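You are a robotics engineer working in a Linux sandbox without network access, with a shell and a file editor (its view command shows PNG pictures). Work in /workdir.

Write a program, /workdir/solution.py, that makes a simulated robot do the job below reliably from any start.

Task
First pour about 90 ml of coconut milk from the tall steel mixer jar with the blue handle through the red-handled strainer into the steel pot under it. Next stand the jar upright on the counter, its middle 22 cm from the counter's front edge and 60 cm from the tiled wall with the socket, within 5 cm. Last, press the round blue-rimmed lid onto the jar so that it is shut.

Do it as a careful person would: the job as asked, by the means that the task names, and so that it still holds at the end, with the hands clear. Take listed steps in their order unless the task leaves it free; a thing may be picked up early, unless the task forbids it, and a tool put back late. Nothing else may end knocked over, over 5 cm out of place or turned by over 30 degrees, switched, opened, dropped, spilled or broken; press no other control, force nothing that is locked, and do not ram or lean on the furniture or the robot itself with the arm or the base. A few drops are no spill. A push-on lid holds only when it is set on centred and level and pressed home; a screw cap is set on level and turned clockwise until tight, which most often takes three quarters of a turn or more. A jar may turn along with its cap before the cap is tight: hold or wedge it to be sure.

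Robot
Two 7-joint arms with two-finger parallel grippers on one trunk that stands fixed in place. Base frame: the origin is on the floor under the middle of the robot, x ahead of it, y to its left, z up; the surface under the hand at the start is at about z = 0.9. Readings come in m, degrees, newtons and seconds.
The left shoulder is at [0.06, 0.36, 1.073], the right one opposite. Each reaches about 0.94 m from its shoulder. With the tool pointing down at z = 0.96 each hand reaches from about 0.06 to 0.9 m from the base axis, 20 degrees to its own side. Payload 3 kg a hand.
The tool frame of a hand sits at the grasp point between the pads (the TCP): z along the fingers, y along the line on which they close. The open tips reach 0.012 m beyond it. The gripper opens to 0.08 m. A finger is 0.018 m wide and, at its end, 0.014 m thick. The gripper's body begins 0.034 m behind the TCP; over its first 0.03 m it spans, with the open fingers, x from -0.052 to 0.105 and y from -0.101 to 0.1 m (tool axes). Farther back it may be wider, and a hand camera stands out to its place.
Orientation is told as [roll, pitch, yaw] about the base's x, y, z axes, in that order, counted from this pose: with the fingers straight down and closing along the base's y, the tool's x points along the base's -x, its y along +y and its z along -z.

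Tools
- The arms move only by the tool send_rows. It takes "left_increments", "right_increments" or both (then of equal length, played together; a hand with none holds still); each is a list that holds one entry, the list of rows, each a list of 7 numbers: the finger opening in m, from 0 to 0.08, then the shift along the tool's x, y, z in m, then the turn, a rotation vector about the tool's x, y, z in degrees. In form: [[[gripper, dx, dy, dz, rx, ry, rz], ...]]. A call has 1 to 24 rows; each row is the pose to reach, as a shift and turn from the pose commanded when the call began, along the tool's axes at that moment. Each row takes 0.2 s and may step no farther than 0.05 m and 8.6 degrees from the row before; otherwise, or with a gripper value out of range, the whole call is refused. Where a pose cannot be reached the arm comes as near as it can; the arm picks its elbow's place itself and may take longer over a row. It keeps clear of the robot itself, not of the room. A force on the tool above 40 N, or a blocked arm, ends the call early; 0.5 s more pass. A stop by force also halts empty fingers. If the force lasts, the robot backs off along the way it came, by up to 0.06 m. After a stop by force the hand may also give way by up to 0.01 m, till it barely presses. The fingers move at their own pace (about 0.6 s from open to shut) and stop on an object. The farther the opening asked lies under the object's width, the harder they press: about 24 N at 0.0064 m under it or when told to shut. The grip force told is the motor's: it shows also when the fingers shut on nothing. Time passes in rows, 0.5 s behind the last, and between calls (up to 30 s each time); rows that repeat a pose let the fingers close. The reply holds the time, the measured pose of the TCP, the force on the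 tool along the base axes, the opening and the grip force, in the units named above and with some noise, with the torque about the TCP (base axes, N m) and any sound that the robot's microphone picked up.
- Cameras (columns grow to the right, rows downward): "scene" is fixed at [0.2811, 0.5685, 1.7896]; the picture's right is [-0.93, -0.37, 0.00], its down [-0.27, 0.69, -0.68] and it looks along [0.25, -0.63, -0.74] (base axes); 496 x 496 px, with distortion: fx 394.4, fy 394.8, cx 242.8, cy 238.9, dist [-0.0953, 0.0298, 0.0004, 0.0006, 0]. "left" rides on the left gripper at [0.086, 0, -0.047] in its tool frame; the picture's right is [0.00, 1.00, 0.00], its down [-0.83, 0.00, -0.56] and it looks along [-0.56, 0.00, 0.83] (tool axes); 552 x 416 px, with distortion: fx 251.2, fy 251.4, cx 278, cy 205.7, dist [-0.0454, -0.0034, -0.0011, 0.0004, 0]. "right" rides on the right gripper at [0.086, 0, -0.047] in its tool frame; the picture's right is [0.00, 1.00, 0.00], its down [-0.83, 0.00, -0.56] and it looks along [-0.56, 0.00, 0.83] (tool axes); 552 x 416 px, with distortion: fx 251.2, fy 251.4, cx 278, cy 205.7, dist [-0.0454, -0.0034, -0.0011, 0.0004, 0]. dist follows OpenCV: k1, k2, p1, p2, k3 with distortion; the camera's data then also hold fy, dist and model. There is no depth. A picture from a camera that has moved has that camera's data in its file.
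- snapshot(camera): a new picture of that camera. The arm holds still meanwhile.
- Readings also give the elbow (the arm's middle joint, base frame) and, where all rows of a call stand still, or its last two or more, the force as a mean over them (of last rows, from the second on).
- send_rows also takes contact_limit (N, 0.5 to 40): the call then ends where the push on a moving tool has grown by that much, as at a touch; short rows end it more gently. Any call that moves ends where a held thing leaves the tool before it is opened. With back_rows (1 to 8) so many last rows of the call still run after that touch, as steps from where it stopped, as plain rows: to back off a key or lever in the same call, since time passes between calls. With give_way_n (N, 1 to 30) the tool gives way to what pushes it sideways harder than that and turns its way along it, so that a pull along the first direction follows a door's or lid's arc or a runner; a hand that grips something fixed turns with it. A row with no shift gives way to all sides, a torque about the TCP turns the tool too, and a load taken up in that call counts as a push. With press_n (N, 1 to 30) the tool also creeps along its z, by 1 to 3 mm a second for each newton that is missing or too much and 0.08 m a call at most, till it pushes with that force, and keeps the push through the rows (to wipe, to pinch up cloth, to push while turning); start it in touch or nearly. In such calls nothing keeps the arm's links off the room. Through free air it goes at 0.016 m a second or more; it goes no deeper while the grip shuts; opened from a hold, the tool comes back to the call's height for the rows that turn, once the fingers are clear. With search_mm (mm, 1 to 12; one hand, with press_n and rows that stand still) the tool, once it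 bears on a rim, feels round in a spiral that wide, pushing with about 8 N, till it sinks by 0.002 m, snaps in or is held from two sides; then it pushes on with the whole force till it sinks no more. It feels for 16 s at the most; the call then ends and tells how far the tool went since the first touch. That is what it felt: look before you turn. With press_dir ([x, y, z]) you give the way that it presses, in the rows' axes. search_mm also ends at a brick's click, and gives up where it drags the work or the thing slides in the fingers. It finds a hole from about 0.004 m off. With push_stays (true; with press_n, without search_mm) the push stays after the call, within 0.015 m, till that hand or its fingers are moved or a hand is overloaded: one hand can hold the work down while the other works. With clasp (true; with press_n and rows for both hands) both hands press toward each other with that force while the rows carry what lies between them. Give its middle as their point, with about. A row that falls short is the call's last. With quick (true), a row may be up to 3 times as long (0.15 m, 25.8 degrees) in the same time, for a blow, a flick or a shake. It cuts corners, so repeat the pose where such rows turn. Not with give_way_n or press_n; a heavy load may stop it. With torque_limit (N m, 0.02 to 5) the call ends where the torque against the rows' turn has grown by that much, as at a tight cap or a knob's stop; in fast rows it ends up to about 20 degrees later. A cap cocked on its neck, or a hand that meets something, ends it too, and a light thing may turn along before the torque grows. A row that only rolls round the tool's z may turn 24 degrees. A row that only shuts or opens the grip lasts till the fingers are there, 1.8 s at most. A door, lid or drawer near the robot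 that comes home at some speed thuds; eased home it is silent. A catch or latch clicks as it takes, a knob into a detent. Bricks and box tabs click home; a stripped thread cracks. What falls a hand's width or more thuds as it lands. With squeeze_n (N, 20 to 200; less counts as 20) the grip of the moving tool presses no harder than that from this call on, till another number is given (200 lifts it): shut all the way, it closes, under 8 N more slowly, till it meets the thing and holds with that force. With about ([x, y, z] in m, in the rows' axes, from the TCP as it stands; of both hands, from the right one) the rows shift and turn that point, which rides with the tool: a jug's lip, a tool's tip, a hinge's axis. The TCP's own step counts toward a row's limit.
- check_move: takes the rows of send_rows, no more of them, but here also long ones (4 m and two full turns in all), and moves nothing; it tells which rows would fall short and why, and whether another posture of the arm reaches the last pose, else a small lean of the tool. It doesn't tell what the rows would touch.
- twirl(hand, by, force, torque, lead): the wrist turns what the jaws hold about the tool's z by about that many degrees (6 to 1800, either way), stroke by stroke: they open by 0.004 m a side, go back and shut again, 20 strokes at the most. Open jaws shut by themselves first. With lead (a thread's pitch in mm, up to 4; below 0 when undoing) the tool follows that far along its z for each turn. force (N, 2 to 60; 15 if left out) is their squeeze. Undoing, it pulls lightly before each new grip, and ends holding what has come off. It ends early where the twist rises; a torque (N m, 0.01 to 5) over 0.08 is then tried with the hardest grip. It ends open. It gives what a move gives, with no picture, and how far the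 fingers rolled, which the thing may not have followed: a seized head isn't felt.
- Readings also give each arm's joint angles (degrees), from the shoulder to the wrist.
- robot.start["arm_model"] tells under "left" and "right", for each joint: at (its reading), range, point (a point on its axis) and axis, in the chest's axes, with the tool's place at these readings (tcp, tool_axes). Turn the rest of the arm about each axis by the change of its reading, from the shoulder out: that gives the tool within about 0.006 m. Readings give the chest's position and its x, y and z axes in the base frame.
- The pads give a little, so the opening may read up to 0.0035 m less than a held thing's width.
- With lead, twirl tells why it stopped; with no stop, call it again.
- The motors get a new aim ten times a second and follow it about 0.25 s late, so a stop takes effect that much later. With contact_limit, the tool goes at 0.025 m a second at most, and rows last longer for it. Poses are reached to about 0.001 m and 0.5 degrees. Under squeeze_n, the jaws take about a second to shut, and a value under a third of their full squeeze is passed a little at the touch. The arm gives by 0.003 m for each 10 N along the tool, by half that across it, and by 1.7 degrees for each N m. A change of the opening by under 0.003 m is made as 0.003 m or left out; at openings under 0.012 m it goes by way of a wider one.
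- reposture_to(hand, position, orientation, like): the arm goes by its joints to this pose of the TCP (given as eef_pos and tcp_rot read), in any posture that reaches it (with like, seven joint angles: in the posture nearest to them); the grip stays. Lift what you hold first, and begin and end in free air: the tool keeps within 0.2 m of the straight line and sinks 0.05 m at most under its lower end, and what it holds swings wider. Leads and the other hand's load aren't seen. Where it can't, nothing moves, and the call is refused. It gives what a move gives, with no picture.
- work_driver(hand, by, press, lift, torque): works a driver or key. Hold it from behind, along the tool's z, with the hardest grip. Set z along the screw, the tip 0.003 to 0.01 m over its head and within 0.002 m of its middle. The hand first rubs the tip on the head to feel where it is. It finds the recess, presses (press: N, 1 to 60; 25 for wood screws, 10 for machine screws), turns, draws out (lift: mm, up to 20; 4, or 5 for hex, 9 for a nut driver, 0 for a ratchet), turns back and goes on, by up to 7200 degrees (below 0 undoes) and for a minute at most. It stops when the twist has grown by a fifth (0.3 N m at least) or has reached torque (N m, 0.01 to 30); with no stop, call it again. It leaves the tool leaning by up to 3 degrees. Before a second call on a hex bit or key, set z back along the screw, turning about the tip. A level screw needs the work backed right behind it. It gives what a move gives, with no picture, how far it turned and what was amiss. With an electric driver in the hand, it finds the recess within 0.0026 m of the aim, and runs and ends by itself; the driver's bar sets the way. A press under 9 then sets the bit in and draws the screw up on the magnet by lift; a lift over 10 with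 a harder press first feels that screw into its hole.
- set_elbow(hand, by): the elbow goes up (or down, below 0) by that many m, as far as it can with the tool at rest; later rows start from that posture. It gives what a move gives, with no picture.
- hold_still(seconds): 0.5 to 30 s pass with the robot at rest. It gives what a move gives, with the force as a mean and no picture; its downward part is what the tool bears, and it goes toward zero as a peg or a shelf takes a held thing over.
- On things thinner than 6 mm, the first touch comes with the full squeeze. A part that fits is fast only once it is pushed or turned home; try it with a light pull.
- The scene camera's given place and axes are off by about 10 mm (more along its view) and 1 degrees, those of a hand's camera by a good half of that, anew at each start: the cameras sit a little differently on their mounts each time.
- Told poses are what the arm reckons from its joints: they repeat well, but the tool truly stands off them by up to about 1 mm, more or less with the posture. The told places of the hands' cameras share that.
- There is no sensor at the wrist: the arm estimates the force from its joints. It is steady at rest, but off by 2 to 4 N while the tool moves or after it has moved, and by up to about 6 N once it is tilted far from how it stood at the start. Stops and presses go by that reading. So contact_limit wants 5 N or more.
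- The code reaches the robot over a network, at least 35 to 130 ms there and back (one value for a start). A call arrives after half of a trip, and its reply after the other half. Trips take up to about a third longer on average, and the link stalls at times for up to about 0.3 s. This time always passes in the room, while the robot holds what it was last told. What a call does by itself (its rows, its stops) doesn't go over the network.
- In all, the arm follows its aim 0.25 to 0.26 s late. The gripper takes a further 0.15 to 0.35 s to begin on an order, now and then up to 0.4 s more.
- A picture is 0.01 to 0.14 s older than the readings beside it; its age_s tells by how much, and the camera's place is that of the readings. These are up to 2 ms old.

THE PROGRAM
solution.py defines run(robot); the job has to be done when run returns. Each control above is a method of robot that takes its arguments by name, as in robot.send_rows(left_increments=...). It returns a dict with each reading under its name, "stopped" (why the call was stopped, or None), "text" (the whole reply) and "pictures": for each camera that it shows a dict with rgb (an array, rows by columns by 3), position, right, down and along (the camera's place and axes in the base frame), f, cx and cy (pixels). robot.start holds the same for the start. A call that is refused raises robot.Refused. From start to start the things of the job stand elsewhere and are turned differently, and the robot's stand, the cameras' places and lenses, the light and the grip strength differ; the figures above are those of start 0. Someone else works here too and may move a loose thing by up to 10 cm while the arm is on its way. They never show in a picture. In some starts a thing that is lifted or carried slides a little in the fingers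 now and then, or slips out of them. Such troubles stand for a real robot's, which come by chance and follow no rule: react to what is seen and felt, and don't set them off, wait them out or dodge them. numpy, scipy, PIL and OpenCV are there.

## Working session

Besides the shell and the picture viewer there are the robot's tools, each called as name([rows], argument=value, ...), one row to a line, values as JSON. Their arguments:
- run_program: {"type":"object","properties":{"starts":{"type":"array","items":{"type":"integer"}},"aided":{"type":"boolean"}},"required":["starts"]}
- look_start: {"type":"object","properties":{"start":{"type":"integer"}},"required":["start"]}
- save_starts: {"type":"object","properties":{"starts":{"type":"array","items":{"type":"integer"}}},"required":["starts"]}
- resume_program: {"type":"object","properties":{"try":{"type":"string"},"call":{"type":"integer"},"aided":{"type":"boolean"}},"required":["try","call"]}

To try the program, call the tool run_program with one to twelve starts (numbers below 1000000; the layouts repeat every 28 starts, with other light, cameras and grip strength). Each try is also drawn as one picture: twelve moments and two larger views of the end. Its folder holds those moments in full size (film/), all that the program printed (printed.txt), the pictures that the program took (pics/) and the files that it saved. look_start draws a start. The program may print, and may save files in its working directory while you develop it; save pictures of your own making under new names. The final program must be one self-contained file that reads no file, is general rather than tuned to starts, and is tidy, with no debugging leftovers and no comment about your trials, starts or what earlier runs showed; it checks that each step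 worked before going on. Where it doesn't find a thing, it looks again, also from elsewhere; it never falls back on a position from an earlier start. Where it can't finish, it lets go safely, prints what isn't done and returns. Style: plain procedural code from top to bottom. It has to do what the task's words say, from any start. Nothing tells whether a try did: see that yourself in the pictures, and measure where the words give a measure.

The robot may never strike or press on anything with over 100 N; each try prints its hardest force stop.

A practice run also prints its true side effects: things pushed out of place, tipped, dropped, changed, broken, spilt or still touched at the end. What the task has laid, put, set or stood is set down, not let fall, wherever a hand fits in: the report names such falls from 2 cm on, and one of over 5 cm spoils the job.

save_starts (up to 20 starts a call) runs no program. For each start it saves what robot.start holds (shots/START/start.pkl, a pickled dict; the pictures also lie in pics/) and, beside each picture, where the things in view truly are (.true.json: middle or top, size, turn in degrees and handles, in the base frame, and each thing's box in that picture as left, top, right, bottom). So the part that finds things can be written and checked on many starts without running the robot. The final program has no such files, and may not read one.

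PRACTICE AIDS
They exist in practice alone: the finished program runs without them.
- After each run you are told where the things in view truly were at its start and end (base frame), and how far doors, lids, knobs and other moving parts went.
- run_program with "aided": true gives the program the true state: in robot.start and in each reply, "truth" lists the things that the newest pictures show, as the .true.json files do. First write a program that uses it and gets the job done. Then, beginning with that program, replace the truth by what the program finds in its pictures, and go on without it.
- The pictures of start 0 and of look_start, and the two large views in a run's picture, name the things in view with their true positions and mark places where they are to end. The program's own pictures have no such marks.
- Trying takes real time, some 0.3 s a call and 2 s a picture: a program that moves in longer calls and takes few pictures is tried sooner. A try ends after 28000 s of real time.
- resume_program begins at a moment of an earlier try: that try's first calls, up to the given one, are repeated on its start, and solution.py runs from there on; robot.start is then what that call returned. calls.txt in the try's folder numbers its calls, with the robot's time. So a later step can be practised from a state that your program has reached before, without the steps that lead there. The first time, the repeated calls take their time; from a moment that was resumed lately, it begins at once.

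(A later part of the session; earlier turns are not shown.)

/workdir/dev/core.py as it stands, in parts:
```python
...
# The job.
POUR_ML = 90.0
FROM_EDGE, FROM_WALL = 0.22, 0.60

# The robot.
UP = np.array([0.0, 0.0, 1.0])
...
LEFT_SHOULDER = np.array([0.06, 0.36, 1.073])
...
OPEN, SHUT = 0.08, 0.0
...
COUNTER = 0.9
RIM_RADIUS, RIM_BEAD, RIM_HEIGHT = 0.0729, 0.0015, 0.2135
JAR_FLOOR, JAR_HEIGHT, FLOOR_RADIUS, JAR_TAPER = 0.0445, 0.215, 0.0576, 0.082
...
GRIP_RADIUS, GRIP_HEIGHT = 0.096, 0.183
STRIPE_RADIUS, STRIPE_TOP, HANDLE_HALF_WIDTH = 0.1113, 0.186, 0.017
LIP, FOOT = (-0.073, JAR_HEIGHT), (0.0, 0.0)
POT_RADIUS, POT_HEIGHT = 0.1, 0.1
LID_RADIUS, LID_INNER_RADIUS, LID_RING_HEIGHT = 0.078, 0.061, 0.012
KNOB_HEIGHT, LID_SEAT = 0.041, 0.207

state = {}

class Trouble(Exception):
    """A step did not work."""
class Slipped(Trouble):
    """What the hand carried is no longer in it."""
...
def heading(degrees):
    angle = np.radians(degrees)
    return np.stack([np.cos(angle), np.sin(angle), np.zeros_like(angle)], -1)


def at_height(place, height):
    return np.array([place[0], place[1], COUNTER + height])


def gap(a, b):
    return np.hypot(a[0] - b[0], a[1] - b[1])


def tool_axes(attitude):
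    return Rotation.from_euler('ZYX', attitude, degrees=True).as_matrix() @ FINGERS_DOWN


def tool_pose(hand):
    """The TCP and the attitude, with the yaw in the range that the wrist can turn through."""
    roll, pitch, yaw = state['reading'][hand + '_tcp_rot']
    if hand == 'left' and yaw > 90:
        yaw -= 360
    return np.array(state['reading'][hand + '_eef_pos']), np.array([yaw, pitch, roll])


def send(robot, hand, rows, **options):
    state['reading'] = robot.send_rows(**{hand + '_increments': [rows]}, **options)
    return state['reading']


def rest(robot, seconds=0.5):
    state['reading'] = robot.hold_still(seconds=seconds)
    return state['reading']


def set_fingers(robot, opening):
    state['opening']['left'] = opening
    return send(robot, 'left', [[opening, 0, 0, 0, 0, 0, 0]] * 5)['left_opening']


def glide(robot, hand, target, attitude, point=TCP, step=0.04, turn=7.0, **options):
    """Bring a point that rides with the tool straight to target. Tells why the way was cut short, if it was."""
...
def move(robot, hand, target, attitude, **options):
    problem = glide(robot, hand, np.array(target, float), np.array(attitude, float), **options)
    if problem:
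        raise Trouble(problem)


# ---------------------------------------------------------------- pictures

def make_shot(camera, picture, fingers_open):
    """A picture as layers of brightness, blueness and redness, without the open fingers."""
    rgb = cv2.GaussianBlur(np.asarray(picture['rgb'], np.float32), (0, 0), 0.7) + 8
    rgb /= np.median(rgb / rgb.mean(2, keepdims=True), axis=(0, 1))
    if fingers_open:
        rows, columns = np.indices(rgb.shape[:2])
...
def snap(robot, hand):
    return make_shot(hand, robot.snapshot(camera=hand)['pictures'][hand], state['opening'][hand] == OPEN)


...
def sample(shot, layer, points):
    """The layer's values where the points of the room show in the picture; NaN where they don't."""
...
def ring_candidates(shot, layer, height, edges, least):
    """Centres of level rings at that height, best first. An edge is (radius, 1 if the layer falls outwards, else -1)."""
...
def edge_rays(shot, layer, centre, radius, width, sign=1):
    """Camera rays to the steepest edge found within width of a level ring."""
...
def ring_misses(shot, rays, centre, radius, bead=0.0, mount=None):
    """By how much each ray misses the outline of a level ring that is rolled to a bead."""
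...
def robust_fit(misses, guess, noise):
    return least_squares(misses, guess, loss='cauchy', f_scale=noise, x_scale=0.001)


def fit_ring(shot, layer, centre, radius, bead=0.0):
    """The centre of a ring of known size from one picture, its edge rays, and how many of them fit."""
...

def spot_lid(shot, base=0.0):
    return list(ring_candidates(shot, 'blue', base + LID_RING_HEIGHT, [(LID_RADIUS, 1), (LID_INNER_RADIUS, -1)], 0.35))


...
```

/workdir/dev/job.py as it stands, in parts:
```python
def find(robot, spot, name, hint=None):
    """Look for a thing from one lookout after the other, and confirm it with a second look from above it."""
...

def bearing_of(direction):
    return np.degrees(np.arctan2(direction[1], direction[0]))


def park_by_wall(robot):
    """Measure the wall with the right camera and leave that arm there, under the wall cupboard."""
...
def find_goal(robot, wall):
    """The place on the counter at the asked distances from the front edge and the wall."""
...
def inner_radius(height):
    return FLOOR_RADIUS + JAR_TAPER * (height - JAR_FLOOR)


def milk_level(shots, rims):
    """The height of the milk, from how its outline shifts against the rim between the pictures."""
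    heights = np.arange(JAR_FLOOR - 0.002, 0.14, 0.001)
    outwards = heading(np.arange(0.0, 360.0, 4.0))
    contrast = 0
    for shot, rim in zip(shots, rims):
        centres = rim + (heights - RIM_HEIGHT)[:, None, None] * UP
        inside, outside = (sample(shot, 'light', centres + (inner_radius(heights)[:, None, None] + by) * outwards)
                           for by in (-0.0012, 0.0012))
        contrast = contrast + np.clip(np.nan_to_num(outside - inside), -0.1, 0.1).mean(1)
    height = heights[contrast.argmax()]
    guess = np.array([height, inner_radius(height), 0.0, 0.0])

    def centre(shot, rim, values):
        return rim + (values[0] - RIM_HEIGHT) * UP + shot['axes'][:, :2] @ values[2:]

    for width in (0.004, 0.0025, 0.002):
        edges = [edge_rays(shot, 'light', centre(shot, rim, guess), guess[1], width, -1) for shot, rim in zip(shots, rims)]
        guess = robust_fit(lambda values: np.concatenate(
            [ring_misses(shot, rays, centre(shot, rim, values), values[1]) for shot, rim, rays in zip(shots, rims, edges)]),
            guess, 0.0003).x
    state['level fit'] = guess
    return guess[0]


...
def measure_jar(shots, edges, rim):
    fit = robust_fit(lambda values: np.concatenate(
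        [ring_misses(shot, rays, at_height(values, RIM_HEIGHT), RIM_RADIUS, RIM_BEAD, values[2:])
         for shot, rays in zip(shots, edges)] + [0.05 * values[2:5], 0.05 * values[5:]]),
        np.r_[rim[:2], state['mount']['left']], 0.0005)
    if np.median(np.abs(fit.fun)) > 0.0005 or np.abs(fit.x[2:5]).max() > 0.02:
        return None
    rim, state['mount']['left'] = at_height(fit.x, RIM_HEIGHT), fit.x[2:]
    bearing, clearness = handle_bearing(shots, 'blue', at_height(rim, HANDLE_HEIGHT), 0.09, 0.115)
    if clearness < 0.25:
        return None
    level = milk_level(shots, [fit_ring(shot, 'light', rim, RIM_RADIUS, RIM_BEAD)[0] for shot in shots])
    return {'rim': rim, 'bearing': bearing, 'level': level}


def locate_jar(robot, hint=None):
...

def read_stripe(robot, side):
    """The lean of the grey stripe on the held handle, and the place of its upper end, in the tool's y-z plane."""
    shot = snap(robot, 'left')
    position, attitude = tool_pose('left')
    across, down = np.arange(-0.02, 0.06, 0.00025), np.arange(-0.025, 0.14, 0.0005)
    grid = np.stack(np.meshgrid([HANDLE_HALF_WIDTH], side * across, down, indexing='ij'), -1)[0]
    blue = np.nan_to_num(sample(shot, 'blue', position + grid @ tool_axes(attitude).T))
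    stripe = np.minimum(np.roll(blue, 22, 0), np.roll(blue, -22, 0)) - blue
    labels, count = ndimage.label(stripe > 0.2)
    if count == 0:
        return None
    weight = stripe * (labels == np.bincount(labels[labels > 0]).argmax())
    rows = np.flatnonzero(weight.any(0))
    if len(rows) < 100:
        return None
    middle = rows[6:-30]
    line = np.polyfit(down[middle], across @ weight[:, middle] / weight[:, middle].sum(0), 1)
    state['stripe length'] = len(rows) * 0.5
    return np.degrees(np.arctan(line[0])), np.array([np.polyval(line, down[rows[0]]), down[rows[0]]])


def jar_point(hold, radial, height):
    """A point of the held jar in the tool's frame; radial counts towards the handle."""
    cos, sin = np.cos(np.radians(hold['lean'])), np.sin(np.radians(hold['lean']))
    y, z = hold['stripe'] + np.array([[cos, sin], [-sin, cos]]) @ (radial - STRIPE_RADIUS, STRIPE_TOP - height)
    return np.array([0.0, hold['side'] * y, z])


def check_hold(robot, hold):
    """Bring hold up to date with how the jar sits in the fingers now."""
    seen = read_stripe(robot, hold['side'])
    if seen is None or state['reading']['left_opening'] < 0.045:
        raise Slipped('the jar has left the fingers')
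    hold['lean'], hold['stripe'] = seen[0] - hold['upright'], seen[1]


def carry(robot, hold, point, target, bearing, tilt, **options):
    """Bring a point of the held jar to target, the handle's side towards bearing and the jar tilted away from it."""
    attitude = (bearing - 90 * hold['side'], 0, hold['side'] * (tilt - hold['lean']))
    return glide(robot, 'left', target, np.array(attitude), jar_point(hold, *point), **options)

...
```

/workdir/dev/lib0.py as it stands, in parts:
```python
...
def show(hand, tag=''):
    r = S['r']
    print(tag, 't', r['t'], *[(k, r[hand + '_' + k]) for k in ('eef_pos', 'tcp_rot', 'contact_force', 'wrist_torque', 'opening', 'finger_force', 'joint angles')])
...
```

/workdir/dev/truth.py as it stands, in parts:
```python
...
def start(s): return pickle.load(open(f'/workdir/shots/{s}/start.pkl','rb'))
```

View /workdir/dev/z0.png

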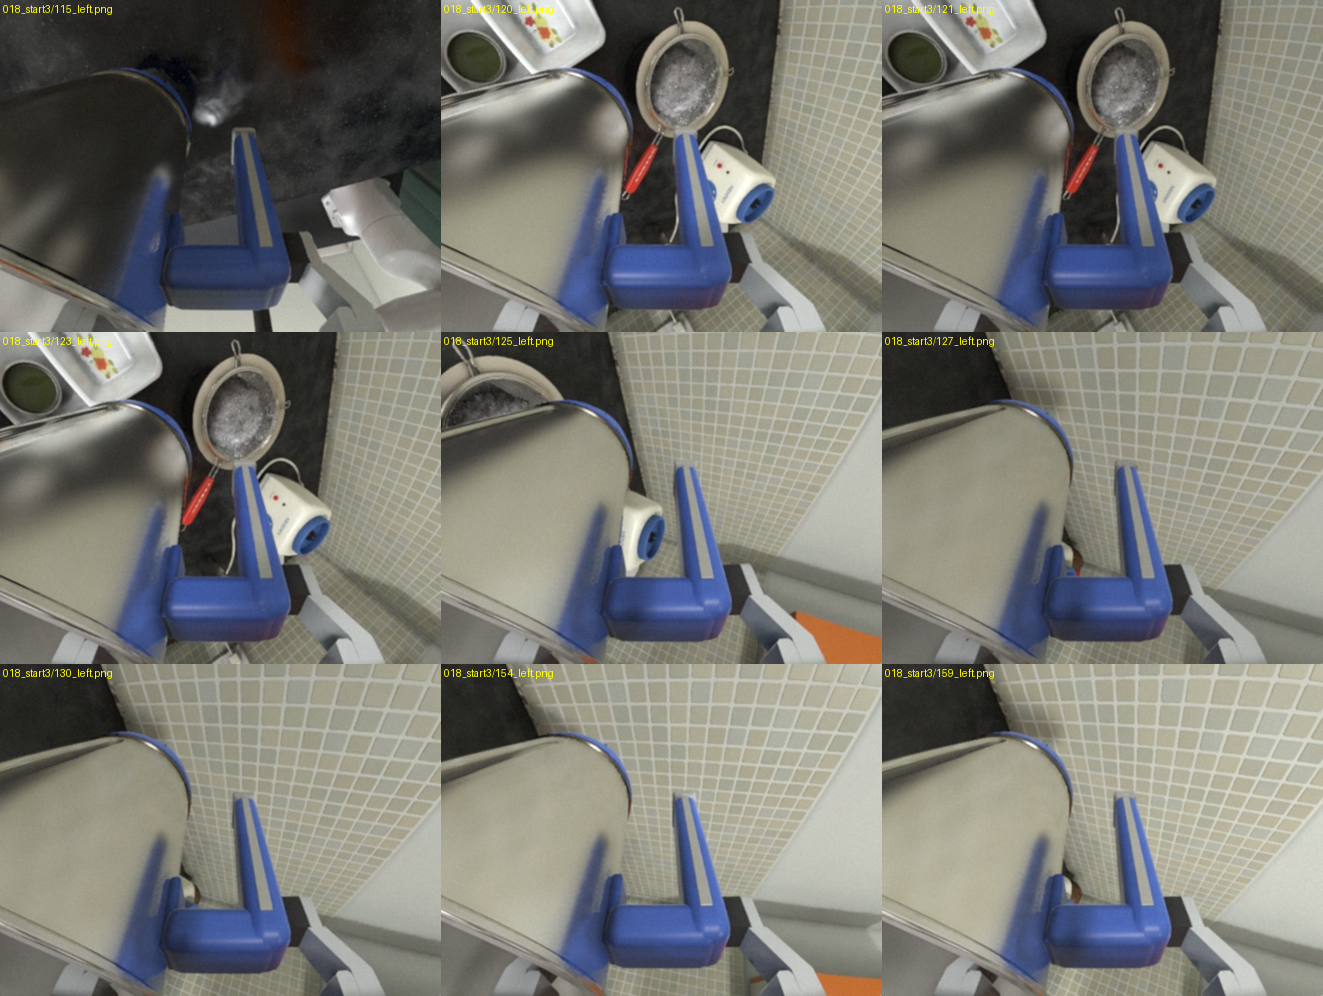

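```bash
cd /workdir/dev; mkdir -p old; cp core.py job.py job2.py old/; python3 - <<'E'
import re
c=open('core.py').read()
c=c.replace("""POUR_ML = 90.0
FROM_EDGE, FROM_WALL = 0.22, 0.60
""","""POUR_ML, POUR_SHORTFALL = 90.0, 9.0
FROM_EDGE, FROM_WALL = 0.22, 0.60
HANDLE_TURNED, HANDLE_AT_GOAL = -110.0, 40.0
""")
c=c.replace("""def spot_lid(shot, base=0.0):
    return list(ring_candidates(shot, 'blue', base + LID_RING_HEIGHT, [(LID_RADIUS, 1), (LID_INNER_RADIUS, -1)], 0.35))
""","""def spot_lid(shot):
    \"\"\"The lid may lie on the counter or on the jar.\"\"\"
    return [centre for base in (0.0, LID_SEAT) for centre in
            ring_candidates(shot, 'blue', base + LID_RING_HEIGHT, [(LID_RADIUS, 1), (LID_INNER_RADIUS, -1)], 0.35)]
""")
c=c.replace("""def gap(a, b):""","""def bearing_of(direction):
    return np.degrees(np.arctan2(direction[1], direction[0]))


def gap(a, b):""")
c=c.replace("""        raise Trouble(problem)

""","""        raise Trouble(problem)


def clear_hand(robot):
    \"\"\"Open the left fingers and take the hand straight up, above the jar.\"\"\"
    set_fingers(robot, OPEN)
    position, attitude = tool_pose('left')
    glide(robot, 'left', at_height(position, max(position[2] - COUNTER, CLEAR_HEIGHT)), attitude, step=0.02)

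""",1)
c=c.replace("KNOB_HEIGHT, LID_SEAT = 0.041, 0.207\n","KNOB_HEIGHT, LID_SEAT = 0.041, 0.207\nCLEAR_HEIGHT = 0.3\n")
open('core.py','w').write(c)

j=open('job.py').read()
j=j.replace("""def bearing_of(direction):
    return np.degrees(np.arctan2(direction[1], direction[0]))


""","")
j=j.replace("""    state['level fit'] = guess
    return guess[0]
""","""    return guess[0] if abs(guess[1] - inner_radius(guess[0])) < 0.0015 else None
""")
j=j.replace("""    if clearness < 0.25:
        return None
    level = milk_level(shots, [fit_ring(shot, 'light', rim, RIM_RADIUS, RIM_BEAD)[0] for shot in shots])
""","""    level = milk_level(shots, [fit_ring(shot, 'light', rim, RIM_RADIUS, RIM_BEAD)[0] for shot in shots])
    if clearness < 0.25 or level is None:
        return None
""")
j=j[:j.index("def read_stripe")]+'''def read_stripe(robot, side):
    """The lean of the grey stripe on the held handle, and the place of its upper end, in the tool's y-z plane."""
    shot = dict(snap(robot, 'left'), **state['camera on tool'])
    across, down = np.arange(-0.02, 0.06, 0.00025), np.arange(-0.025, 0.14, 0.0005)
    grid = np.stack(np.meshgrid([HANDLE_HALF_WIDTH], side * across, down, indexing='ij'), -1)[0]
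    blue = np.nan_to_num(sample(shot, 'blue', grid))
    stripe = np.minimum(np.roll(blue, 22, 0), np.roll(blue, -22, 0)) - blue
    labels, count = ndimage.label(stripe > 0.2)
    if count == 0:
        return None
    weight = stripe * (labels == np.bincount(labels[labels > 0]).argmax())
    rows = np.flatnonzero(weight.any(0))
    if len(rows) < 100:
        return None
    middle = rows[6:-30]
    line = np.polyfit(down[middle], across @ weight[:, middle] / weight[:, middle].sum(0), 1)
    return np.degrees(np.arctan(line[0])), np.array([np.polyval(line, down[rows[0]]), down[rows[0]]])


def jar_point(hold, radial, height):
    """A point of the held jar in the tool's frame; radial counts towards the handle."""
    cos, sin = np.cos(np.radians(hold['lean'])), np.sin(np.radians(hold['lean']))
    y, z = hold['stripe'] + np.array([[cos, sin], [-sin, cos]]) @ (radial - STRIPE_RADIUS, STRIPE_TOP - height)
    return np.array([0.0, hold['side'] * y, z])


def check_hold(robot, hold):
    """Bring hold up to date with how the jar sits in the fingers now."""
    seen = read_stripe(robot, hold['side'])
    if seen:
        hold['lean'], hold['stripe'] = seen[0] - hold['upright'], seen[1]
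    elif rest(robot)['left_opening'] < 0.045:
        raise Slipped('the jar has left the fingers')


def carry(robot, hold, point, target, bearing, tilt, step=0.025, turn=4.0, **options):
    """Bring a point of the held jar to target, the handle's side towards bearing and the jar tilted away from it."""
    attitude = np.array([bearing - 90 * hold['side'], 0, hold['side'] * (tilt - hold['lean'])])
    problem = glide(robot, 'left', target, attitude, jar_point(hold, *point), step, turn, **options)
    check_hold(robot, hold)
    return problem


def take_jar(robot, jar):
    """Grip the jar from above, one finger inside the rim and one behind the handle, and lift it a little.

    Where the wrist can't turn far enough for the handle, the fingers swap sides. None if the jar wasn't got."""
    bearing = (jar['bearing'] + 155) % 360 - 155
    side = 1 if bearing < 150 else -1
    bearing -= 360 * (side < 0)
    attitude = np.array([bearing - 90 * side, 0, 0])
    grip = at_height(jar['rim'], GRIP_HEIGHT) + GRIP_RADIUS * heading(bearing)
    clear_hand(robot)
    glide(robot, 'left', grip + 0.1 * UP, attitude)
    rest(robot)
    rim, _, fitting = fit_ring(snap(robot, 'left'), 'light', jar['rim'], RIM_RADIUS, RIM_BEAD)
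    if fitting < 45 or gap(rim, jar['rim']) > 0.005:
        return None
    move(robot, 'left', grip + 0.05 * UP, attitude, step=0.02)
    if glide(robot, 'left', grip, attitude, step=0.01, contact_limit=10):
        return None
    rest(robot)
    seen = read_stripe(robot, side)
    if not seen or gap(seen[1], (STRIPE_RADIUS - GRIP_RADIUS, GRIP_HEIGHT - STRIPE_TOP)) > 0.008:
        return None
    lean = -side * tool_pose('left')[1][2]
    hold = {'side': side, 'bearing': bearing, 'upright': seen[0] - lean, 'lean': lean, 'stripe': seen[1]}
    if not 0.052 < set_fingers(robot, SHUT) < 0.063:
        return None
    carry(robot, hold, FOOT, at_height(jar['rim'], 0.03), bearing, 0, step=0.005)
    return hold


def put_jar(robot, hold, place, bearing):
    """Bring the held jar over place and set it down upright. False if it didn't get there."""
    if carry(robot, hold, FOOT, at_height(place, 0.12), bearing, 0):
        return False
    carry(robot, hold, FOOT, at_height(place, 0.02), bearing, 0, step=0.015)
    carry(robot, hold, FOOT, at_height(place, -0.008), bearing, 0, step=0.003, contact_limit=9)
    return True
'''
open('job.py','w').write(j)
E
cat > job2.py <<'E'


def shift_jar(robot, jar, goal, on_the_way=None):
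    """Take the jar and stand it at the goal, after doing on_the_way(hold). Returns the jar as it is seen then.

    A jar that had to be taken with the fingers swapped is only turned on the spot, ready for the next grip."""
    place = jar['rim']
    try:
        hold = take_jar(robot, jar)
        if hold:
            carry(robot, hold, FOOT, at_height(place, 0.12), hold['bearing'], 0)
            if hold['side'] < 0:
                put_jar(robot, hold, place, HANDLE_TURNED)
            else:
                if on_the_way:
                    on_the_way(hold)
                if put_jar(robot, hold, goal, HANDLE_AT_GOAL):
                    place = goal
                else:
                    put_jar(robot, hold, place, hold['bearing'])
    except Slipped:
        pass
    clear_hand(robot)
    return locate_jar(robot, at_height(place, RIM_HEIGHT))


def stand_jar(robot, jar, goal):
    for _ in range(5):
        if gap(jar['rim'], goal) < 0.015:
            return jar
        jar = shift_jar(robot, jar, goal)
    raise Trouble('the jar would not stand at its place')


# ---------------------------------------------------------------- pouring

def volume_at_level(level):
    low, high = FLOOR_RADIUS, inner_radius(level)
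    return 1e6 * np.pi * (level - JAR_FLOOR) * (low * low + low * high + high * high) / 3


def tilt_that_keeps(volume):
    """The tilt at which the milk's surface is level with the lip when that much is left in the jar."""
    tilts = np.arange(86.0, 40.0, -0.1)
    angles = np.radians(tilts)[:, None]
    heights, step = np.linspace(JAR_FLOOR, JAR_HEIGHT, 400, retstep=True)
    radii = inner_radius(heights)
    depths = np.clip(radii - radii[-1] + (JAR_HEIGHT - heights) / np.tan(angles), 0, 2 * radii)
    arcs = np.arccos(1 - depths / radii)
    kept = 1e6 * step * (radii ** 2 * (arcs - np.sin(arcs) * np.cos(arcs))).sum(1)
    return np.interp(volume, kept, tilts)


def jar_tilt(hold):
    return np.degrees(np.arccos(-tool_axes(tool_pose('left')[1] + (0, 0, hold['lean']))[2, 2]))


def tilt_to(robot, hold, goal):
    """Creep up to that tilt about the lip and stay till the milk has run out, whatever the jar does in the fingers."""
    settled = 0
    for _ in range(30):
        rest(robot, 4.0 if settled else 0.5)
        check_hold(robot, hold)
        missing = goal - jar_tilt(hold)
        if missing > 0.12:
            by = min(missing * 0.7, 3.0)
            count = int(np.ceil(by / 0.3))
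            rows = [[SHUT, 0, 0, 0, -by * (k + 1) / count, 0, 0] for k in range(count)]
            if send(robot, 'left', rows, about=jar_point(hold, *LIP).tolist())['stopped']:
                return False
            settled = 0
        elif settled == 3:
            return True
        else:
            settled += 1
    return False


def pour(robot, hold, pot, volume, keep):
    """Carry the jar to the pot, pour till keep is left in it, and bring it back out. False if it didn't pour."""
    onset = tilt_that_keeps(volume)
    steep = min(onset - 7, 70)
    sag = JAR_HEIGHT * np.cos(np.radians(steep + 4))

    def stations(centre):
        bearing = bearing_of(centre - LEFT_SHOULDER)
        return [(at_height(centre - back * heading(bearing), height), bearing, tilt) for back, height, tilt in (
            (0.36, 0.325, 30), (0.2, 0.17 + sag, steep - 2), (0.018, 0.14 + sag, steep), (0.018, 0.11 + sag, onset - 4))]

    if carry(robot, hold, LIP, *stations(pot)[0]):
        return False
    rest(robot)
    rings = [ring for ring in ring_candidates(snap(robot, 'left'), 'light', POT_HEIGHT, [(POT_RADIUS, 1)], 0.35)
             if gap(ring, pot) < 0.13]
    if not rings:
        return False
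    passed, poured = [], False
    for station in stations(rings[0]):
        if carry(robot, hold, LIP, *station):
            break
        passed.append(station)
    else:
        poured = tilt_to(robot, hold, tilt_that_keeps(keep))
        carry(robot, hold, LIP, *passed.pop(), turn=2)
        rest(robot, 2.0)
    for station in reversed(passed):
        carry(robot, hold, LIP, *station)
    return poured


def strain_milk(robot, jar, goal):
    """Pour the asked amount and set the jar down. The levels before and after tell how much has gone."""
    full = volume = volume_at_level(jar['level'])
    keep = full - POUR_ML
    for _ in range(7):
        pot = find(robot, spot_pot, 'pot with the strainer')
        poured = []
        jar = shift_jar(robot, jar, goal, lambda hold: poured.append(pour(robot, hold, pot, volume, keep)))
        volume = volume_at_level(jar['level'])
        missing = POUR_ML - (full - volume)
        if missing < POUR_SHORTFALL:
            return jar
        if any(poured):
            keep -= 0.8 * missing
    raise Trouble('only about %.0f ml were poured' % max(full - volume, 0))


# ---------------------------------------------------------------- the lid

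def fit_lid(shot, centre):
    """The centre and the lean (a rotation) of the lid's ring, from close by. None if it isn't there."""
    def levelled(values):
        back = Rotation.from_rotvec([*values[3:], 0]).inv().as_matrix()
        return dict(shot, place=back @ (shot['place'] - values[:3]), axes=back @ shot['axes'])

    values = np.r_[centre, 0, 0]
    for width in (0.02, 0.012, 0.006, 0.003):
        rays = edge_rays(levelled(values), 'blue', np.zeros(3), LID_RADIUS, width)
        if len(rays) < 30:
            return None
        fit = robust_fit(lambda guess: ring_misses(levelled(guess), rays, np.zeros(3), LID_RADIUS), values, width / 8)
        values = fit.x
    if np.sum(np.abs(fit.fun) < 0.001) < 60:
        return None
    return values[:3], Rotation.from_rotvec([*values[3:], 0])


def take_lid(robot, lid):
    """Grip the lid by its knob and lift it a little. Tells where it lay, or None if it wasn't got."""
    attitude = np.array([-45.0, 0, 0])
    for above in (max(CLEAR_HEIGHT + COUNTER - lid[2], 0.1), 0.075):
        move(robot, 'left', lid + above * UP, attitude, step=0.03)
        rest(robot)
        seen = fit_lid(snap(robot, 'left'), lid)
        if seen is None or gap(seen[0], lid) > 0.02:
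            return None
        lid = np.r_[seen[0][:2], lid[2]]
    knob = seen[0] + (KNOB_HEIGHT - LID_RING_HEIGHT) * UP
    if glide(robot, 'left', knob, attitude, step=0.005, contact_limit=8):
        return None
    if not 0.028 < set_fingers(robot, SHUT) < 0.04:
        return None
    glide(robot, 'left', knob + 0.03 * UP, attitude, step=0.006)
    return lid


def held_lid(robot):
    """The centre of the lid's ring in the tool's frame, and the attitude that brings the lid level."""
    if rest(robot)['left_opening'] < 0.015:
        raise Slipped('the lid has left the fingers')
    position, attitude = tool_pose('left')
    axes = tool_axes(attitude)
    expected = position + axes @ (0, 0, KNOB_HEIGHT - LID_RING_HEIGHT)
    centre, lean = fit_lid(snap(robot, 'left'), expected) or (expected, Rotation.identity())
    level = lean.inv() * Rotation.from_euler('ZYX', attitude, degrees=True)
    return axes.T @ (centre - position), level.as_euler('ZYX', degrees=True)


def bring_lid(robot, place, base, **options):
    """Bring the held lid level to place, its underside at that height. Tells at what height that ended up."""
    centre, attitude = held_lid(robot)
    glide(robot, 'left', at_height(place, base + LID_RING_HEIGHT), attitude, centre, **options)
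    position, attitude = tool_pose('left')
    return (position + tool_axes(attitude) @ centre)[2] - LID_RING_HEIGHT - COUNTER


def snapped():
    return 'snap' in str(state['reading'].get('heard'))


def seat_lid(robot, rim):
    """Set the held lid into the jar's mouth and push it down, harder and harder, till it is heard to snap."""
    bring_lid(robot, rim, LID_SEAT + 0.05, step=0.03)
    bring_lid(robot, rim, LID_SEAT + 0.018, step=0.01)
    base = bring_lid(robot, rim, LID_SEAT - 0.008, step=0.002, contact_limit=6)
    if state['reading']['stopped'] and abs(base - LID_SEAT) < 0.006:
        down = (tool_axes(tool_pose('left')[1]).T @ -UP).tolist()
        for force in (12, 22, 30):
            if not snapped():
                send(robot, 'left', [[SHUT, 0, 0, 0, 0, 0, 0]] * 10, press_n=force, press_dir=down)
    return snapped()


def shut_jar(robot, jar, goal):
    lid, free = None, None
    for attempt in range(6):
        lid = find(robot, spot_lid, 'lid', lid)
        if lid[2] < COUNTER + LID_SEAT:
            free = lid
            if attempt:
                jar = stand_jar(robot, locate_jar(robot, jar['rim']), goal)
        shut = False
        try:
            if take_lid(robot, lid) is not None:
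                bring_lid(robot, lid, LID_SEAT + 0.05, step=0.03)
                shut = seat_lid(robot, jar['rim'])
                if not shut:
                    bring_lid(robot, jar['rim'], LID_SEAT + 0.05, step=0.01)
                    bring_lid(robot, free, LID_SEAT + 0.05, step=0.03)
                    bring_lid(robot, free, -0.005, step=0.005, contact_limit=8)
        except Slipped:
            pass
        clear_hand(robot)
        if shut:
            lid = find(robot, spot_lid, 'lid', jar['rim'])
            if lid[2] > COUNTER + LID_SEAT and gap(lid, goal) < 0.025:
                return
            raise Trouble('the shut jar is not seen at its place')
    raise Trouble('the lid would not snap on')


# ---------------------------------------------------------------- the job

def let_go(robot):
    """Lower whatever is held till it stands on something, then open the fingers and take the hand away."""
    position, attitude = tool_pose('left')
    if state['opening']['left'] == SHUT and state['reading']['left_opening'] > 0.015:
        glide(robot, 'left', position, attitude * (1, 0, 0), turn=3)
        glide(robot, 'left', at_height(position, 0.03), attitude * (1, 0, 0), step=0.005, contact_limit=9)
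    clear_hand(robot)


def run(robot):
    state.update(reading=robot.start, opening={'left': OPEN, 'right': OPEN},
                 mount={'left': np.zeros(6), 'right': np.zeros(6)})
    position, attitude = tool_pose('left')
    shot, back = make_shot('left', robot.start['pictures']['left'], True), tool_axes(attitude).T
    state['camera on tool'] = {'place': back @ (shot['place'] - position), 'axes': back @ shot['axes']}
    to_do = ['pouring the milk', 'standing the jar at its place', 'shutting the jar']
    try:
        wall = park_by_wall(robot)
        jar = locate_jar(robot)
        goal = find_goal(robot, wall) - 0.01 * heading(HANDLE_AT_GOAL)
        jar = strain_milk(robot, jar, goal)
        to_do.pop(0)
        jar = stand_jar(robot, jar, goal)
        to_do.pop(0)
        shut_jar(robot, jar, goal)
    except (Trouble, robot.Refused) as trouble:
        print('Not done: %s (%s).' % (', '.join(to_do), trouble))
        let_go(robot)
E
cat > debug.py <<'E'


# ================================================================ development overlay
import pickle as _pickle
_LOG = open('log.txt', 'w')
def _note(*a):
    print(*a, file=_LOG, flush=True)
def _r(x, n=4):
    if isinstance(x, dict): return {k: _r(v, n) for k, v in x.items()}
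    if isinstance(x, (list, tuple)): return [_r(v, n) for v in x]
    if isinstance(x, Rotation): return _r(x.as_rotvec(degrees=True), 1)
    if isinstance(x, (np.ndarray, float, np.floating)): return np.round(x, n).tolist()
    return x
def _wrap(name, show=None):
    inner = globals()[name]
    def outer(*a, **k):
        try:
            out = inner(*a, **k)
        except Exception as e:
            _note('%.0f' % state['reading'].get('t', 0), name, 'RAISED', repr(e)); raise
        if show is not False:
            extra = show(out, *a, **k) if show else _r(out)
            if extra is not ...: _note('%.0f' % state['reading'].get('t', 0), name, extra)
        return out
    globals()[name] = outer
_wrap('send', lambda out, robot, hand, rows, **k: (out['stopped'], out.get('heard'), out[hand + '_eef_pos'], out['left_opening'], list(k)) if out['stopped'] or out.get('heard') or 'press_n' in k else ...)
_wrap('rest', lambda out, *a: out.get('heard') or ...)
_wrap('glide', lambda out, robot, hand, target, attitude, *a, **k: (out, _r(target), _r(attitude, 1), _r(tool_pose(hand), 3), state['reading'][hand + '_joint angles']) if out == 'the pose is out of reach' else ...)
_wrap('find', lambda out, robot, spot, name, hint=None: (name, _r(out)))
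_wrap('survey_jar', lambda out, *a: (_r(out, 5), _r(1000 * state['mount']['left'], 1)))
_wrap('read_stripe', lambda out, *a: out and (round(float(out[0]), 2), _r(1000 * out[1], 1), state['reading']['left_opening'], _r(tool_pose('left')[1], 1)))
_wrap('tilt_to', lambda out, robot, hold, goal: (out, 'goal %.2f got %.2f' % (goal, jar_tilt(hold)), _r(hold, 3), state['reading']['left_joint angles']))
_wrap('fit_ring', lambda out, shot, layer, centre, *a: (_r(1000 * (out[0] - centre), 1), int(out[2])) if shot['place'][2] > 1.1 and shot['axes'][2, 2] > -0.9 else ...)
for _name in ('park_by_wall', 'find_goal', 'take_jar', 'pour', 'put_jar', 'fit_lid', 'take_lid', 'held_lid', 'bring_lid', 'seat_lid', 'milk_level'):
    _wrap(_name)
E
cat > cal.py <<'E'


def strain_milk(robot, jar, goal):
    while not -155 < (jar['bearing'] + 155) % 360 - 155 < 150:
        jar = shift_jar(robot, jar, goal)
    out = ['%.2f' % (1000 * jar['level'])]
    first = tilt_that_keeps(volume_at_level(jar['level']))
    real = tilt_to
    for angle in first + np.array([1.2, 2.4, 3.6, 4.8, 6.0]):
        pot = find(robot, spot_pot, 'pot with the strainer')
        got = []
        def fixed(robot, hold, goal):
            ok = real(robot, hold, angle); got.append(jar_tilt(hold)); return ok
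        globals()['tilt_to'] = fixed
        jar = shift_jar(robot, jar, goal, lambda hold: pour(robot, hold, pot, volume_at_level(jar['level']), 0))
        out.append('%s:%.2f' % (_r(got, 2), 1000 * jar['level']))
    print(*out)
    return jar
E
cat core.py job.py job2.py debug.py cal.py > ../solution.py; python3 -c "import ast;ast.parse(open('../solution.py').read())"; python3 -m pyflakes ../solution.py 2>&1 | head
```

```text
python3.13: No module named pyflakes
```

run_program(starts=[2,7,19,22,26,39], aided=true)

```text
start 2: the program ran to its end; ended at 108 s after 74 calls; force stops 0; side effects: jar tipped; picture: runs/019_start2/film.png
truly, at the start (base frame, m): mixer jar middle [0.429, -0.006, 1.008], turned -109.0 degrees; steel pot middle [0.813, 0.161, 0.95], turned -90.0 degrees; black granite counter top [0.7, 0.1, 0.9], turned -90.0 degrees; steel tumbler middle [0.644, -0.287, 0.953], turned -90.0 degrees; chilli paste bowl middle [0.535, 0.297, 0.918], turned -90.0 degrees; square bowl middle [0.641, 0.317, 0.932], turned -78.0 degrees; mixer jar lid middle [0.36, 0.2, 0.925], turned -90.0 degrees; square plate middle [0.596, 0.356, 0.908], turned -85.0 degrees; strainer middle [0.747, 0.106, 0.976], turned -139.0 degrees; mixer speed dial middle [0.824, -0.156, 0.989], turned to -0.0 degrees (shut 0.0, open 105.0); peeled garlic clove middle [0.51, -0.428, 0.908]; garlic bowl middle [0.52, -0.43, 0.912], turned -90.0 degrees; peeled garlic clove middle [0.53, -0.431, 0.908]; coconut pulp middle [0.811, 0.16, 0.967]; mixer coupler middle [0.928, -0.202, 1.084], turned to -0.0 degrees (shut 0.0, open 360.0); mixer cord middle [0.797, -0.323, 0.918]
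truly, at the end (base frame, m): mixer jar middle [0.385, -0.136, 0.994], turned -108.0 degrees; steel pot middle [0.813, 0.161, 0.95], turned -90.0 degrees; black granite counter top [0.7, 0.1, 0.9], turned -90.0 degrees; mixer plug middle [0.56, -0.673, 1.11], turned -180.0 degrees; peeled garlic clove middle [0.51, -0.428, 0.908]; garlic bowl middle [0.52, -0.43, 0.912], turned -90.0 degrees; peeled garlic clove middle [0.53, -0.431, 0.908]; steel tumbler middle [0.644, -0.287, 0.953], turned -90.0 degrees
truly, parts that move: mixer speed dial turns from 0 (shut) to 105 (open) degrees: -0 at the start, -0 to -0 on the way, -0 at the end; mixer coupler turns from 0 (shut) to 360 (open) degrees: -0 at the start, -0 to -0 on the way, -0 at the end; socket switch turns from -8 (shut) to 8 (open) degrees: 8 at the start, 8 to 8 on the way, 8 at the end
Not done: pouring the milk, standing the jar at its place, shutting the jar (the jar is nowhere to be seen).

start 7: the program ran to its end; ended at 736 s after 535 calls; force stops 0; side effects: none; picture: runs/019_start7/film.png
truly, at the start (base frame, m): mixer jar middle [0.388, 0.01, 1.008], turned -160.0 degrees; steel pot middle [0.813, 0.161, 0.95], turned -90.0 degrees; black granite counter top [0.7, 0.1, 0.9], turned -90.0 degrees; square bowl middle [0.641, 0.317, 0.932], turned -79.0 degrees; chilli paste bowl middle [0.535, 0.297, 0.918], turned -90.0 degrees; square plate middle [0.596, 0.356, 0.908], turned -85.0 degrees; strainer middle [0.747, 0.106, 0.976], turned -139.0 degrees; steel tumbler middle [0.644, -0.287, 0.953], turned -90.0 degrees; mixer speed dial middle [0.824, -0.156, 0.989], turned to -0.0 degrees (shut 0.0, open 105.0); coconut pulp middle [0.811, 0.16, 0.967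]; mixer jar lid middle [0.36, 0.2, 0.925], turned -90.0 degrees; mixer coupler middle [0.928, -0.202, 1.084], turned to -0.0 degrees (shut 0.0, open 360.0); mixer reset button middle [0.89, -0.096, 0.986], slid to -0.0 (shut 0.0, open 0.003)
truly, at the end (base frame, m): mixer jar middle [0.441, -0.088, 1.008], turned 41.0 degrees; steel pot middle [0.813, 0.161, 0.95], turned -90.0 degrees; black granite counter top [0.7, 0.1, 0.9], turned -90.0 degrees; mixer jar lid middle [0.422, -0.104, 1.132], turned -90.0 degrees; mixer plug middle [0.56, -0.673, 1.11], turned 180.0 degrees; peeled garlic clove middle [0.51, -0.428, 0.908]; garlic bowl middle [0.52, -0.43, 0.912], turned -90.0 degrees; peeled garlic clove middle [0.53, -0.431, 0.908]; steel tumbler middle [0.644, -0.287, 0.953], turned -90.0 degrees
truly, parts that move: mixer speed dial turns from 0 (shut) to 105 (open) degrees: -0 at the start, -0 to -0 on the way, -0 at the end; mixer coupler turns from 0 (shut) to 360 (open) degrees: -0 at the start, -0 to -0 on the way, -0 at the end; mixer reset button slides from 0 (shut) to 3 (open) mm: -0 at the start, -0 to -0 on the way, -0 at the end; socket switch turns from -8 (shut) to 8 (open) degrees: 8 at the start, 8 to 8 on the way, 8 at the end
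59.73 [76.85]:58.37 [77.78]:56.01 [78.82]:53.36 [80.42]:52.73 [81.39]:48.17

start 19: the program ran to its end; ended at 146 s after 109 calls; force stops 0; side effects: none; picture: runs/019_start19/film.png
truly, at the start (base frame, m): mixer jar middle [0.429, -0.1, 1.008], turned 0.0 degrees; steel pot middle [0.813, 0.061, 0.95], turned -90.0 degrees; black granite counter top [0.7, 0.0, 0.9], turned -90.0 degrees; steel tumbler middle [0.644, -0.387, 0.953], turned -90.0 degrees; chilli paste bowl middle [0.535, 0.197, 0.918], turned -90.0 degrees; mixer jar lid middle [0.36, 0.1, 0.925], turned -90.0 degrees; mixer speed dial middle [0.824, -0.256, 0.989], turned to -0.0 degrees (shut 0.0, open 105.0); peeled garlic clove middle [0.51, -0.528, 0.908]
truly, at the end (base frame, m): mixer jar middle [0.445, -0.196, 1.008], turned 40.0 degrees; steel pot middle [0.813, 0.061, 0.95], turned -90.0 degrees; black granite counter top [0.7, 0.0, 0.9], turned -90.0 degrees; socket switch middle [0.482, -0.78, 1.109], turned to 8.0 degrees (shut -8.0, open 8.0); mixer plug middle [0.56, -0.773, 1.11], turned 180.0 degrees; peeled garlic clove middle [0.51, -0.528, 0.908]; garlic bowl middle [0.52, -0.53, 0.912], turned -90.0 degrees; peeled garlic clove middle [0.53, -0.531, 0.908]; steel tumbler middle [0.644, -0.387, 0.953], turned -90.0 degrees
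truly, parts that move: mixer speed dial turns from 0 (shut) to 105 (open) degrees: -0 at the start, -0 to -0 on the way, -0 at the end; socket switch turns from -8 (shut) to 8 (open) degrees: 8 at the start, 8 to 8 on the way, 8 at the end; jar safety pin slides from 0 (shut) to 4 (open) mm: -0 at the start, -0 to -0 on the way, -0 at the end; mixer reset button slides from 0 (shut) to 3 (open) mm: -0 at the start, -0 to -0 on the way, -0 at the end; mixer coupler turns from 0 (shut) to 360 (open) degrees: -0 at the start, -0 to -0 on the way, -0 at the end
Not done: pouring the milk, standing the jar at its place, shutting the jar (the pose is out of reach).

start 22: the program ran to its end; ended at 768 s after 549 calls; force stops 0; side effects: none; picture: runs/019_start22/film.png
truly, at the start (base frame, m): mixer jar middle [0.472, 0.046, 1.008], turned 32.0 degrees; steel pot middle [0.863, 0.211, 0.95], turned -90.0 degrees; black granite counter top [0.75, 0.15, 0.9], turned -90.0 degrees; chilli paste bowl middle [0.585, 0.347, 0.918], turned -90.0 degrees; mixer jar lid middle [0.41, 0.25, 0.925], turned -90.0 degrees; square bowl middle [0.691, 0.367, 0.932], turned -78.0 degrees; square plate middle [0.646, 0.406, 0.908], turned -85.0 degrees; steel tumbler middle [0.694, -0.237, 0.953], turned -90.0 degrees
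truly, at the end (base frame, m): mixer jar middle [0.492, -0.036, 1.008], turned 40.0 degrees; steel pot middle [0.863, 0.211, 0.95], turned -90.0 degrees; black granite counter top [0.75, 0.15, 0.9], turned -90.0 degrees; mixer jar lid middle [0.473, -0.052, 1.132], turned -90.0 degrees; peeled garlic clove middle [0.56, -0.378, 0.908]; mixer plug middle [0.61, -0.623, 1.11], turned -180.0 degrees; garlic bowl middle [0.57, -0.38, 0.912], turned -90.0 degrees; peeled garlic clove middle [0.58, -0.381, 0.908]; top right counter unit drawer middle [0.503, -0.395, 0.779], slid to 0.0 (shut 0.0, open 0.475); steel tumbler middle [0.694, -0.237, 0.953], turned -90.0 degrees
truly, parts that move: socket switch turns from -8 (shut) to 8 (open) degrees: 8 at the start, 8 to 8 on the way, 8 at the end; mixer speed dial turns from 0 (shut) to 105 (open) degrees: -0 at the start, -0 to -0 on the way, -0 at the end; mixer reset button slides from 0 (shut) to 3 (open) mm: -0 at the start, -0 to -0 on the way, -0 at the end; jar safety pin slides from 0 (shut) to 4 (open) mm: -0 at the start, -0 to -0 on the way, -0 at the end; mixer coupler turns from 0 (shut) to 360 (open) degrees: -0 at the start, -0 to -0 on the way, -0 at the end; top right counter unit drawer slides from 0 (shut) to 475 (open) mm: 0 at the start, 0 to 0 on the way, 0 at the end
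57.57 [77.79]:56.87 [78.73]:54.65 [80.18]:52.99 [81.58]:49.22 [82.38]:44.60

start 26: the program ran to its end; ended at 726 s after 532 calls; force stops 1, the hardest at 40 N; side effects: none; picture: runs/019_start26/film.png
truly, at the start (base frame, m): mixer jar middle [0.419, -0.025, 1.008], turned -6.0 degrees; steel pot middle [0.813, 0.161, 0.95], turned -90.0 degrees; black granite counter top [0.7, 0.1, 0.9], turned -90.0 degrees; square bowl middle [0.641, 0.317, 0.932], turned -78.0 degrees; chilli paste bowl middle [0.535, 0.297, 0.918], turned -90.0 degrees; steel tumbler middle [0.644, -0.287, 0.953], turned -90.0 degrees; square plate middle [0.596, 0.356, 0.908], turned -85.0 degrees; strainer middle [0.747, 0.106, 0.976], turned -139.0 degrees; mixer jar lid middle [0.36, 0.2, 0.925], turned -90.0 degrees; mixer speed dial middle [0.824, -0.156, 0.989], turned to -0.0 degrees (shut 0.0, open 105.0); coconut pulp middle [0.811, 0.16, 0.967]; peeled garlic clove middle [0.51, -0.428, 0.908]; garlic bowl middle [0.52, -0.43, 0.912], turned -90.0 degrees; peeled garlic clove middle [0.53, -0.431, 0.908]; measuring jug middle [0.6, 0.635, 0.972], turned -110.0 degrees
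truly, at the end (base frame, m): mixer jar middle [0.442, -0.087, 1.008], turned 41.0 degrees; steel pot middle [0.813, 0.161, 0.95], turned -90.0 degrees; black granite counter top [0.7, 0.1, 0.9], turned -90.0 degrees; mixer jar lid middle [0.424, -0.104, 1.132], turned -90.0 degrees; mixer plug middle [0.56, -0.673, 1.11], turned -180.0 degrees; peeled garlic clove middle [0.51, -0.428, 0.908]; garlic bowl middle [0.52, -0.43, 0.912], turned -90.0 degrees; peeled garlic clove middle [0.53, -0.431, 0.908]; top right counter unit drawer middle [0.453, -0.445, 0.779], slid to 0.0 (shut 0.0, open 0.475); steel tumbler middle [0.644, -0.287, 0.953], turned -90.0 degrees
truly, parts that move: mixer speed dial turns from 0 (shut) to 105 (open) degrees: -0 at the start, -0 to -0 on the way, -0 at the end; socket switch turns from -8 (shut) to 8 (open) degrees: 8 at the start, 8 to 8 on the way, 8 at the end; mixer reset button slides from 0 (shut) to 3 (open) mm: -0 at the start, -0 to -0 on the way, -0 at the end; mixer coupler turns from 0 (shut) to 360 (open) degrees: -0 at the start, -0 to -0 on the way, -0 at the end; top right counter unit drawer slides from 0 (shut) to 475 (open) mm: 0 at the start, 0 to 0 on the way, 0 at the end
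59.43 [76.78]:58.44 [78.17]:56.29 [79.32]:54.77 [80.52]:52.93 [81.52]:56.33

start 39: the program ran to its end; ended at 403 s after 285 calls; force stops 0; side effects: none; picture: runs/019_start39/film.png
truly, at the start (base frame, m): mixer jar middle [0.409, -0.02, 1.008], turned -53.0 degrees; steel pot middle [0.813, 0.161, 0.95], turned -90.0 degrees; black granite counter top [0.7, 0.1, 0.9], turned -90.0 degrees; chilli paste bowl middle [0.535, 0.297, 0.918], turned -90.0 degrees; square bowl middle [0.641, 0.317, 0.932], turned -78.0 degrees; strainer middle [0.747, 0.106, 0.976], turned -139.0 degrees; steel tumbler middle [0.644, -0.287, 0.953], turned -90.0 degrees; square plate middle [0.596, 0.356, 0.908], turned -85.0 degrees; mixer jar lid middle [0.36, 0.2, 0.925], turned -90.0 degrees; coconut pulp middle [0.811, 0.16, 0.967]; mixer speed dial middle [0.824, -0.156, 0.989], turned to -0.0 degrees (shut 0.0, open 105.0); peeled garlic clove middle [0.51, -0.428, 0.908]; garlic bowl middle [0.52, -0.43, 0.912], turned -90.0 degrees; peeled garlic clove middle [0.53, -0.431, 0.908]
truly, at the end (base frame, m): mixer jar middle [0.438, -0.078, 1.008], turned 40.0 degrees; steel pot middle [0.813, 0.161, 0.95], turned -90.0 degrees; black granite counter top [0.7, 0.1, 0.9], turned -90.0 degrees; mixer jar lid middle [0.419, -0.094, 1.132], turned -90.0 degrees; socket switch middle [0.482, -0.68, 1.109], turned to 8.0 degrees (shut -8.0, open 8.0); peeled garlic clove middle [0.51, -0.428, 0.908]; mixer plug middle [0.56, -0.673, 1.11], turned -180.0 degrees; garlic bowl middle [0.52, -0.43, 0.912], turned -90.0 degrees; peeled garlic clove middle [0.53, -0.431, 0.908]; top right counter unit drawer middle [0.453, -0.445, 0.779], slid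 to 0.0 (shut 0.0, open 0.475); steel tumbler middle [0.644, -0.287, 0.953], turned -90.0 degrees
truly, parts that move: mixer speed dial turns from 0 (shut) to 105 (open) degrees: -0 at the start, -0 to -0 on the way, -0 at the end; socket switch turns from -8 (shut) to 8 (open) degrees: 8 at the start, 8 to 8 on the way, 8 at the end; mixer reset button slides from 0 (shut) to 3 (open) mm: -0 at the start, -0 to -0 on the way, -0 at the end; mixer coupler turns from 0 (shut) to 360 (open) degrees: -0 at the start, -0 to -0 on the way, -0 at the end; top right counter unit drawer slides from 0 (shut) to 475 (open) mm: 0 at the start, 0 to 0 on the way, 0 at the end
59.35 []:59.36 []:59.33 [79.16]:53.01 []:53.04 []:53.15
```

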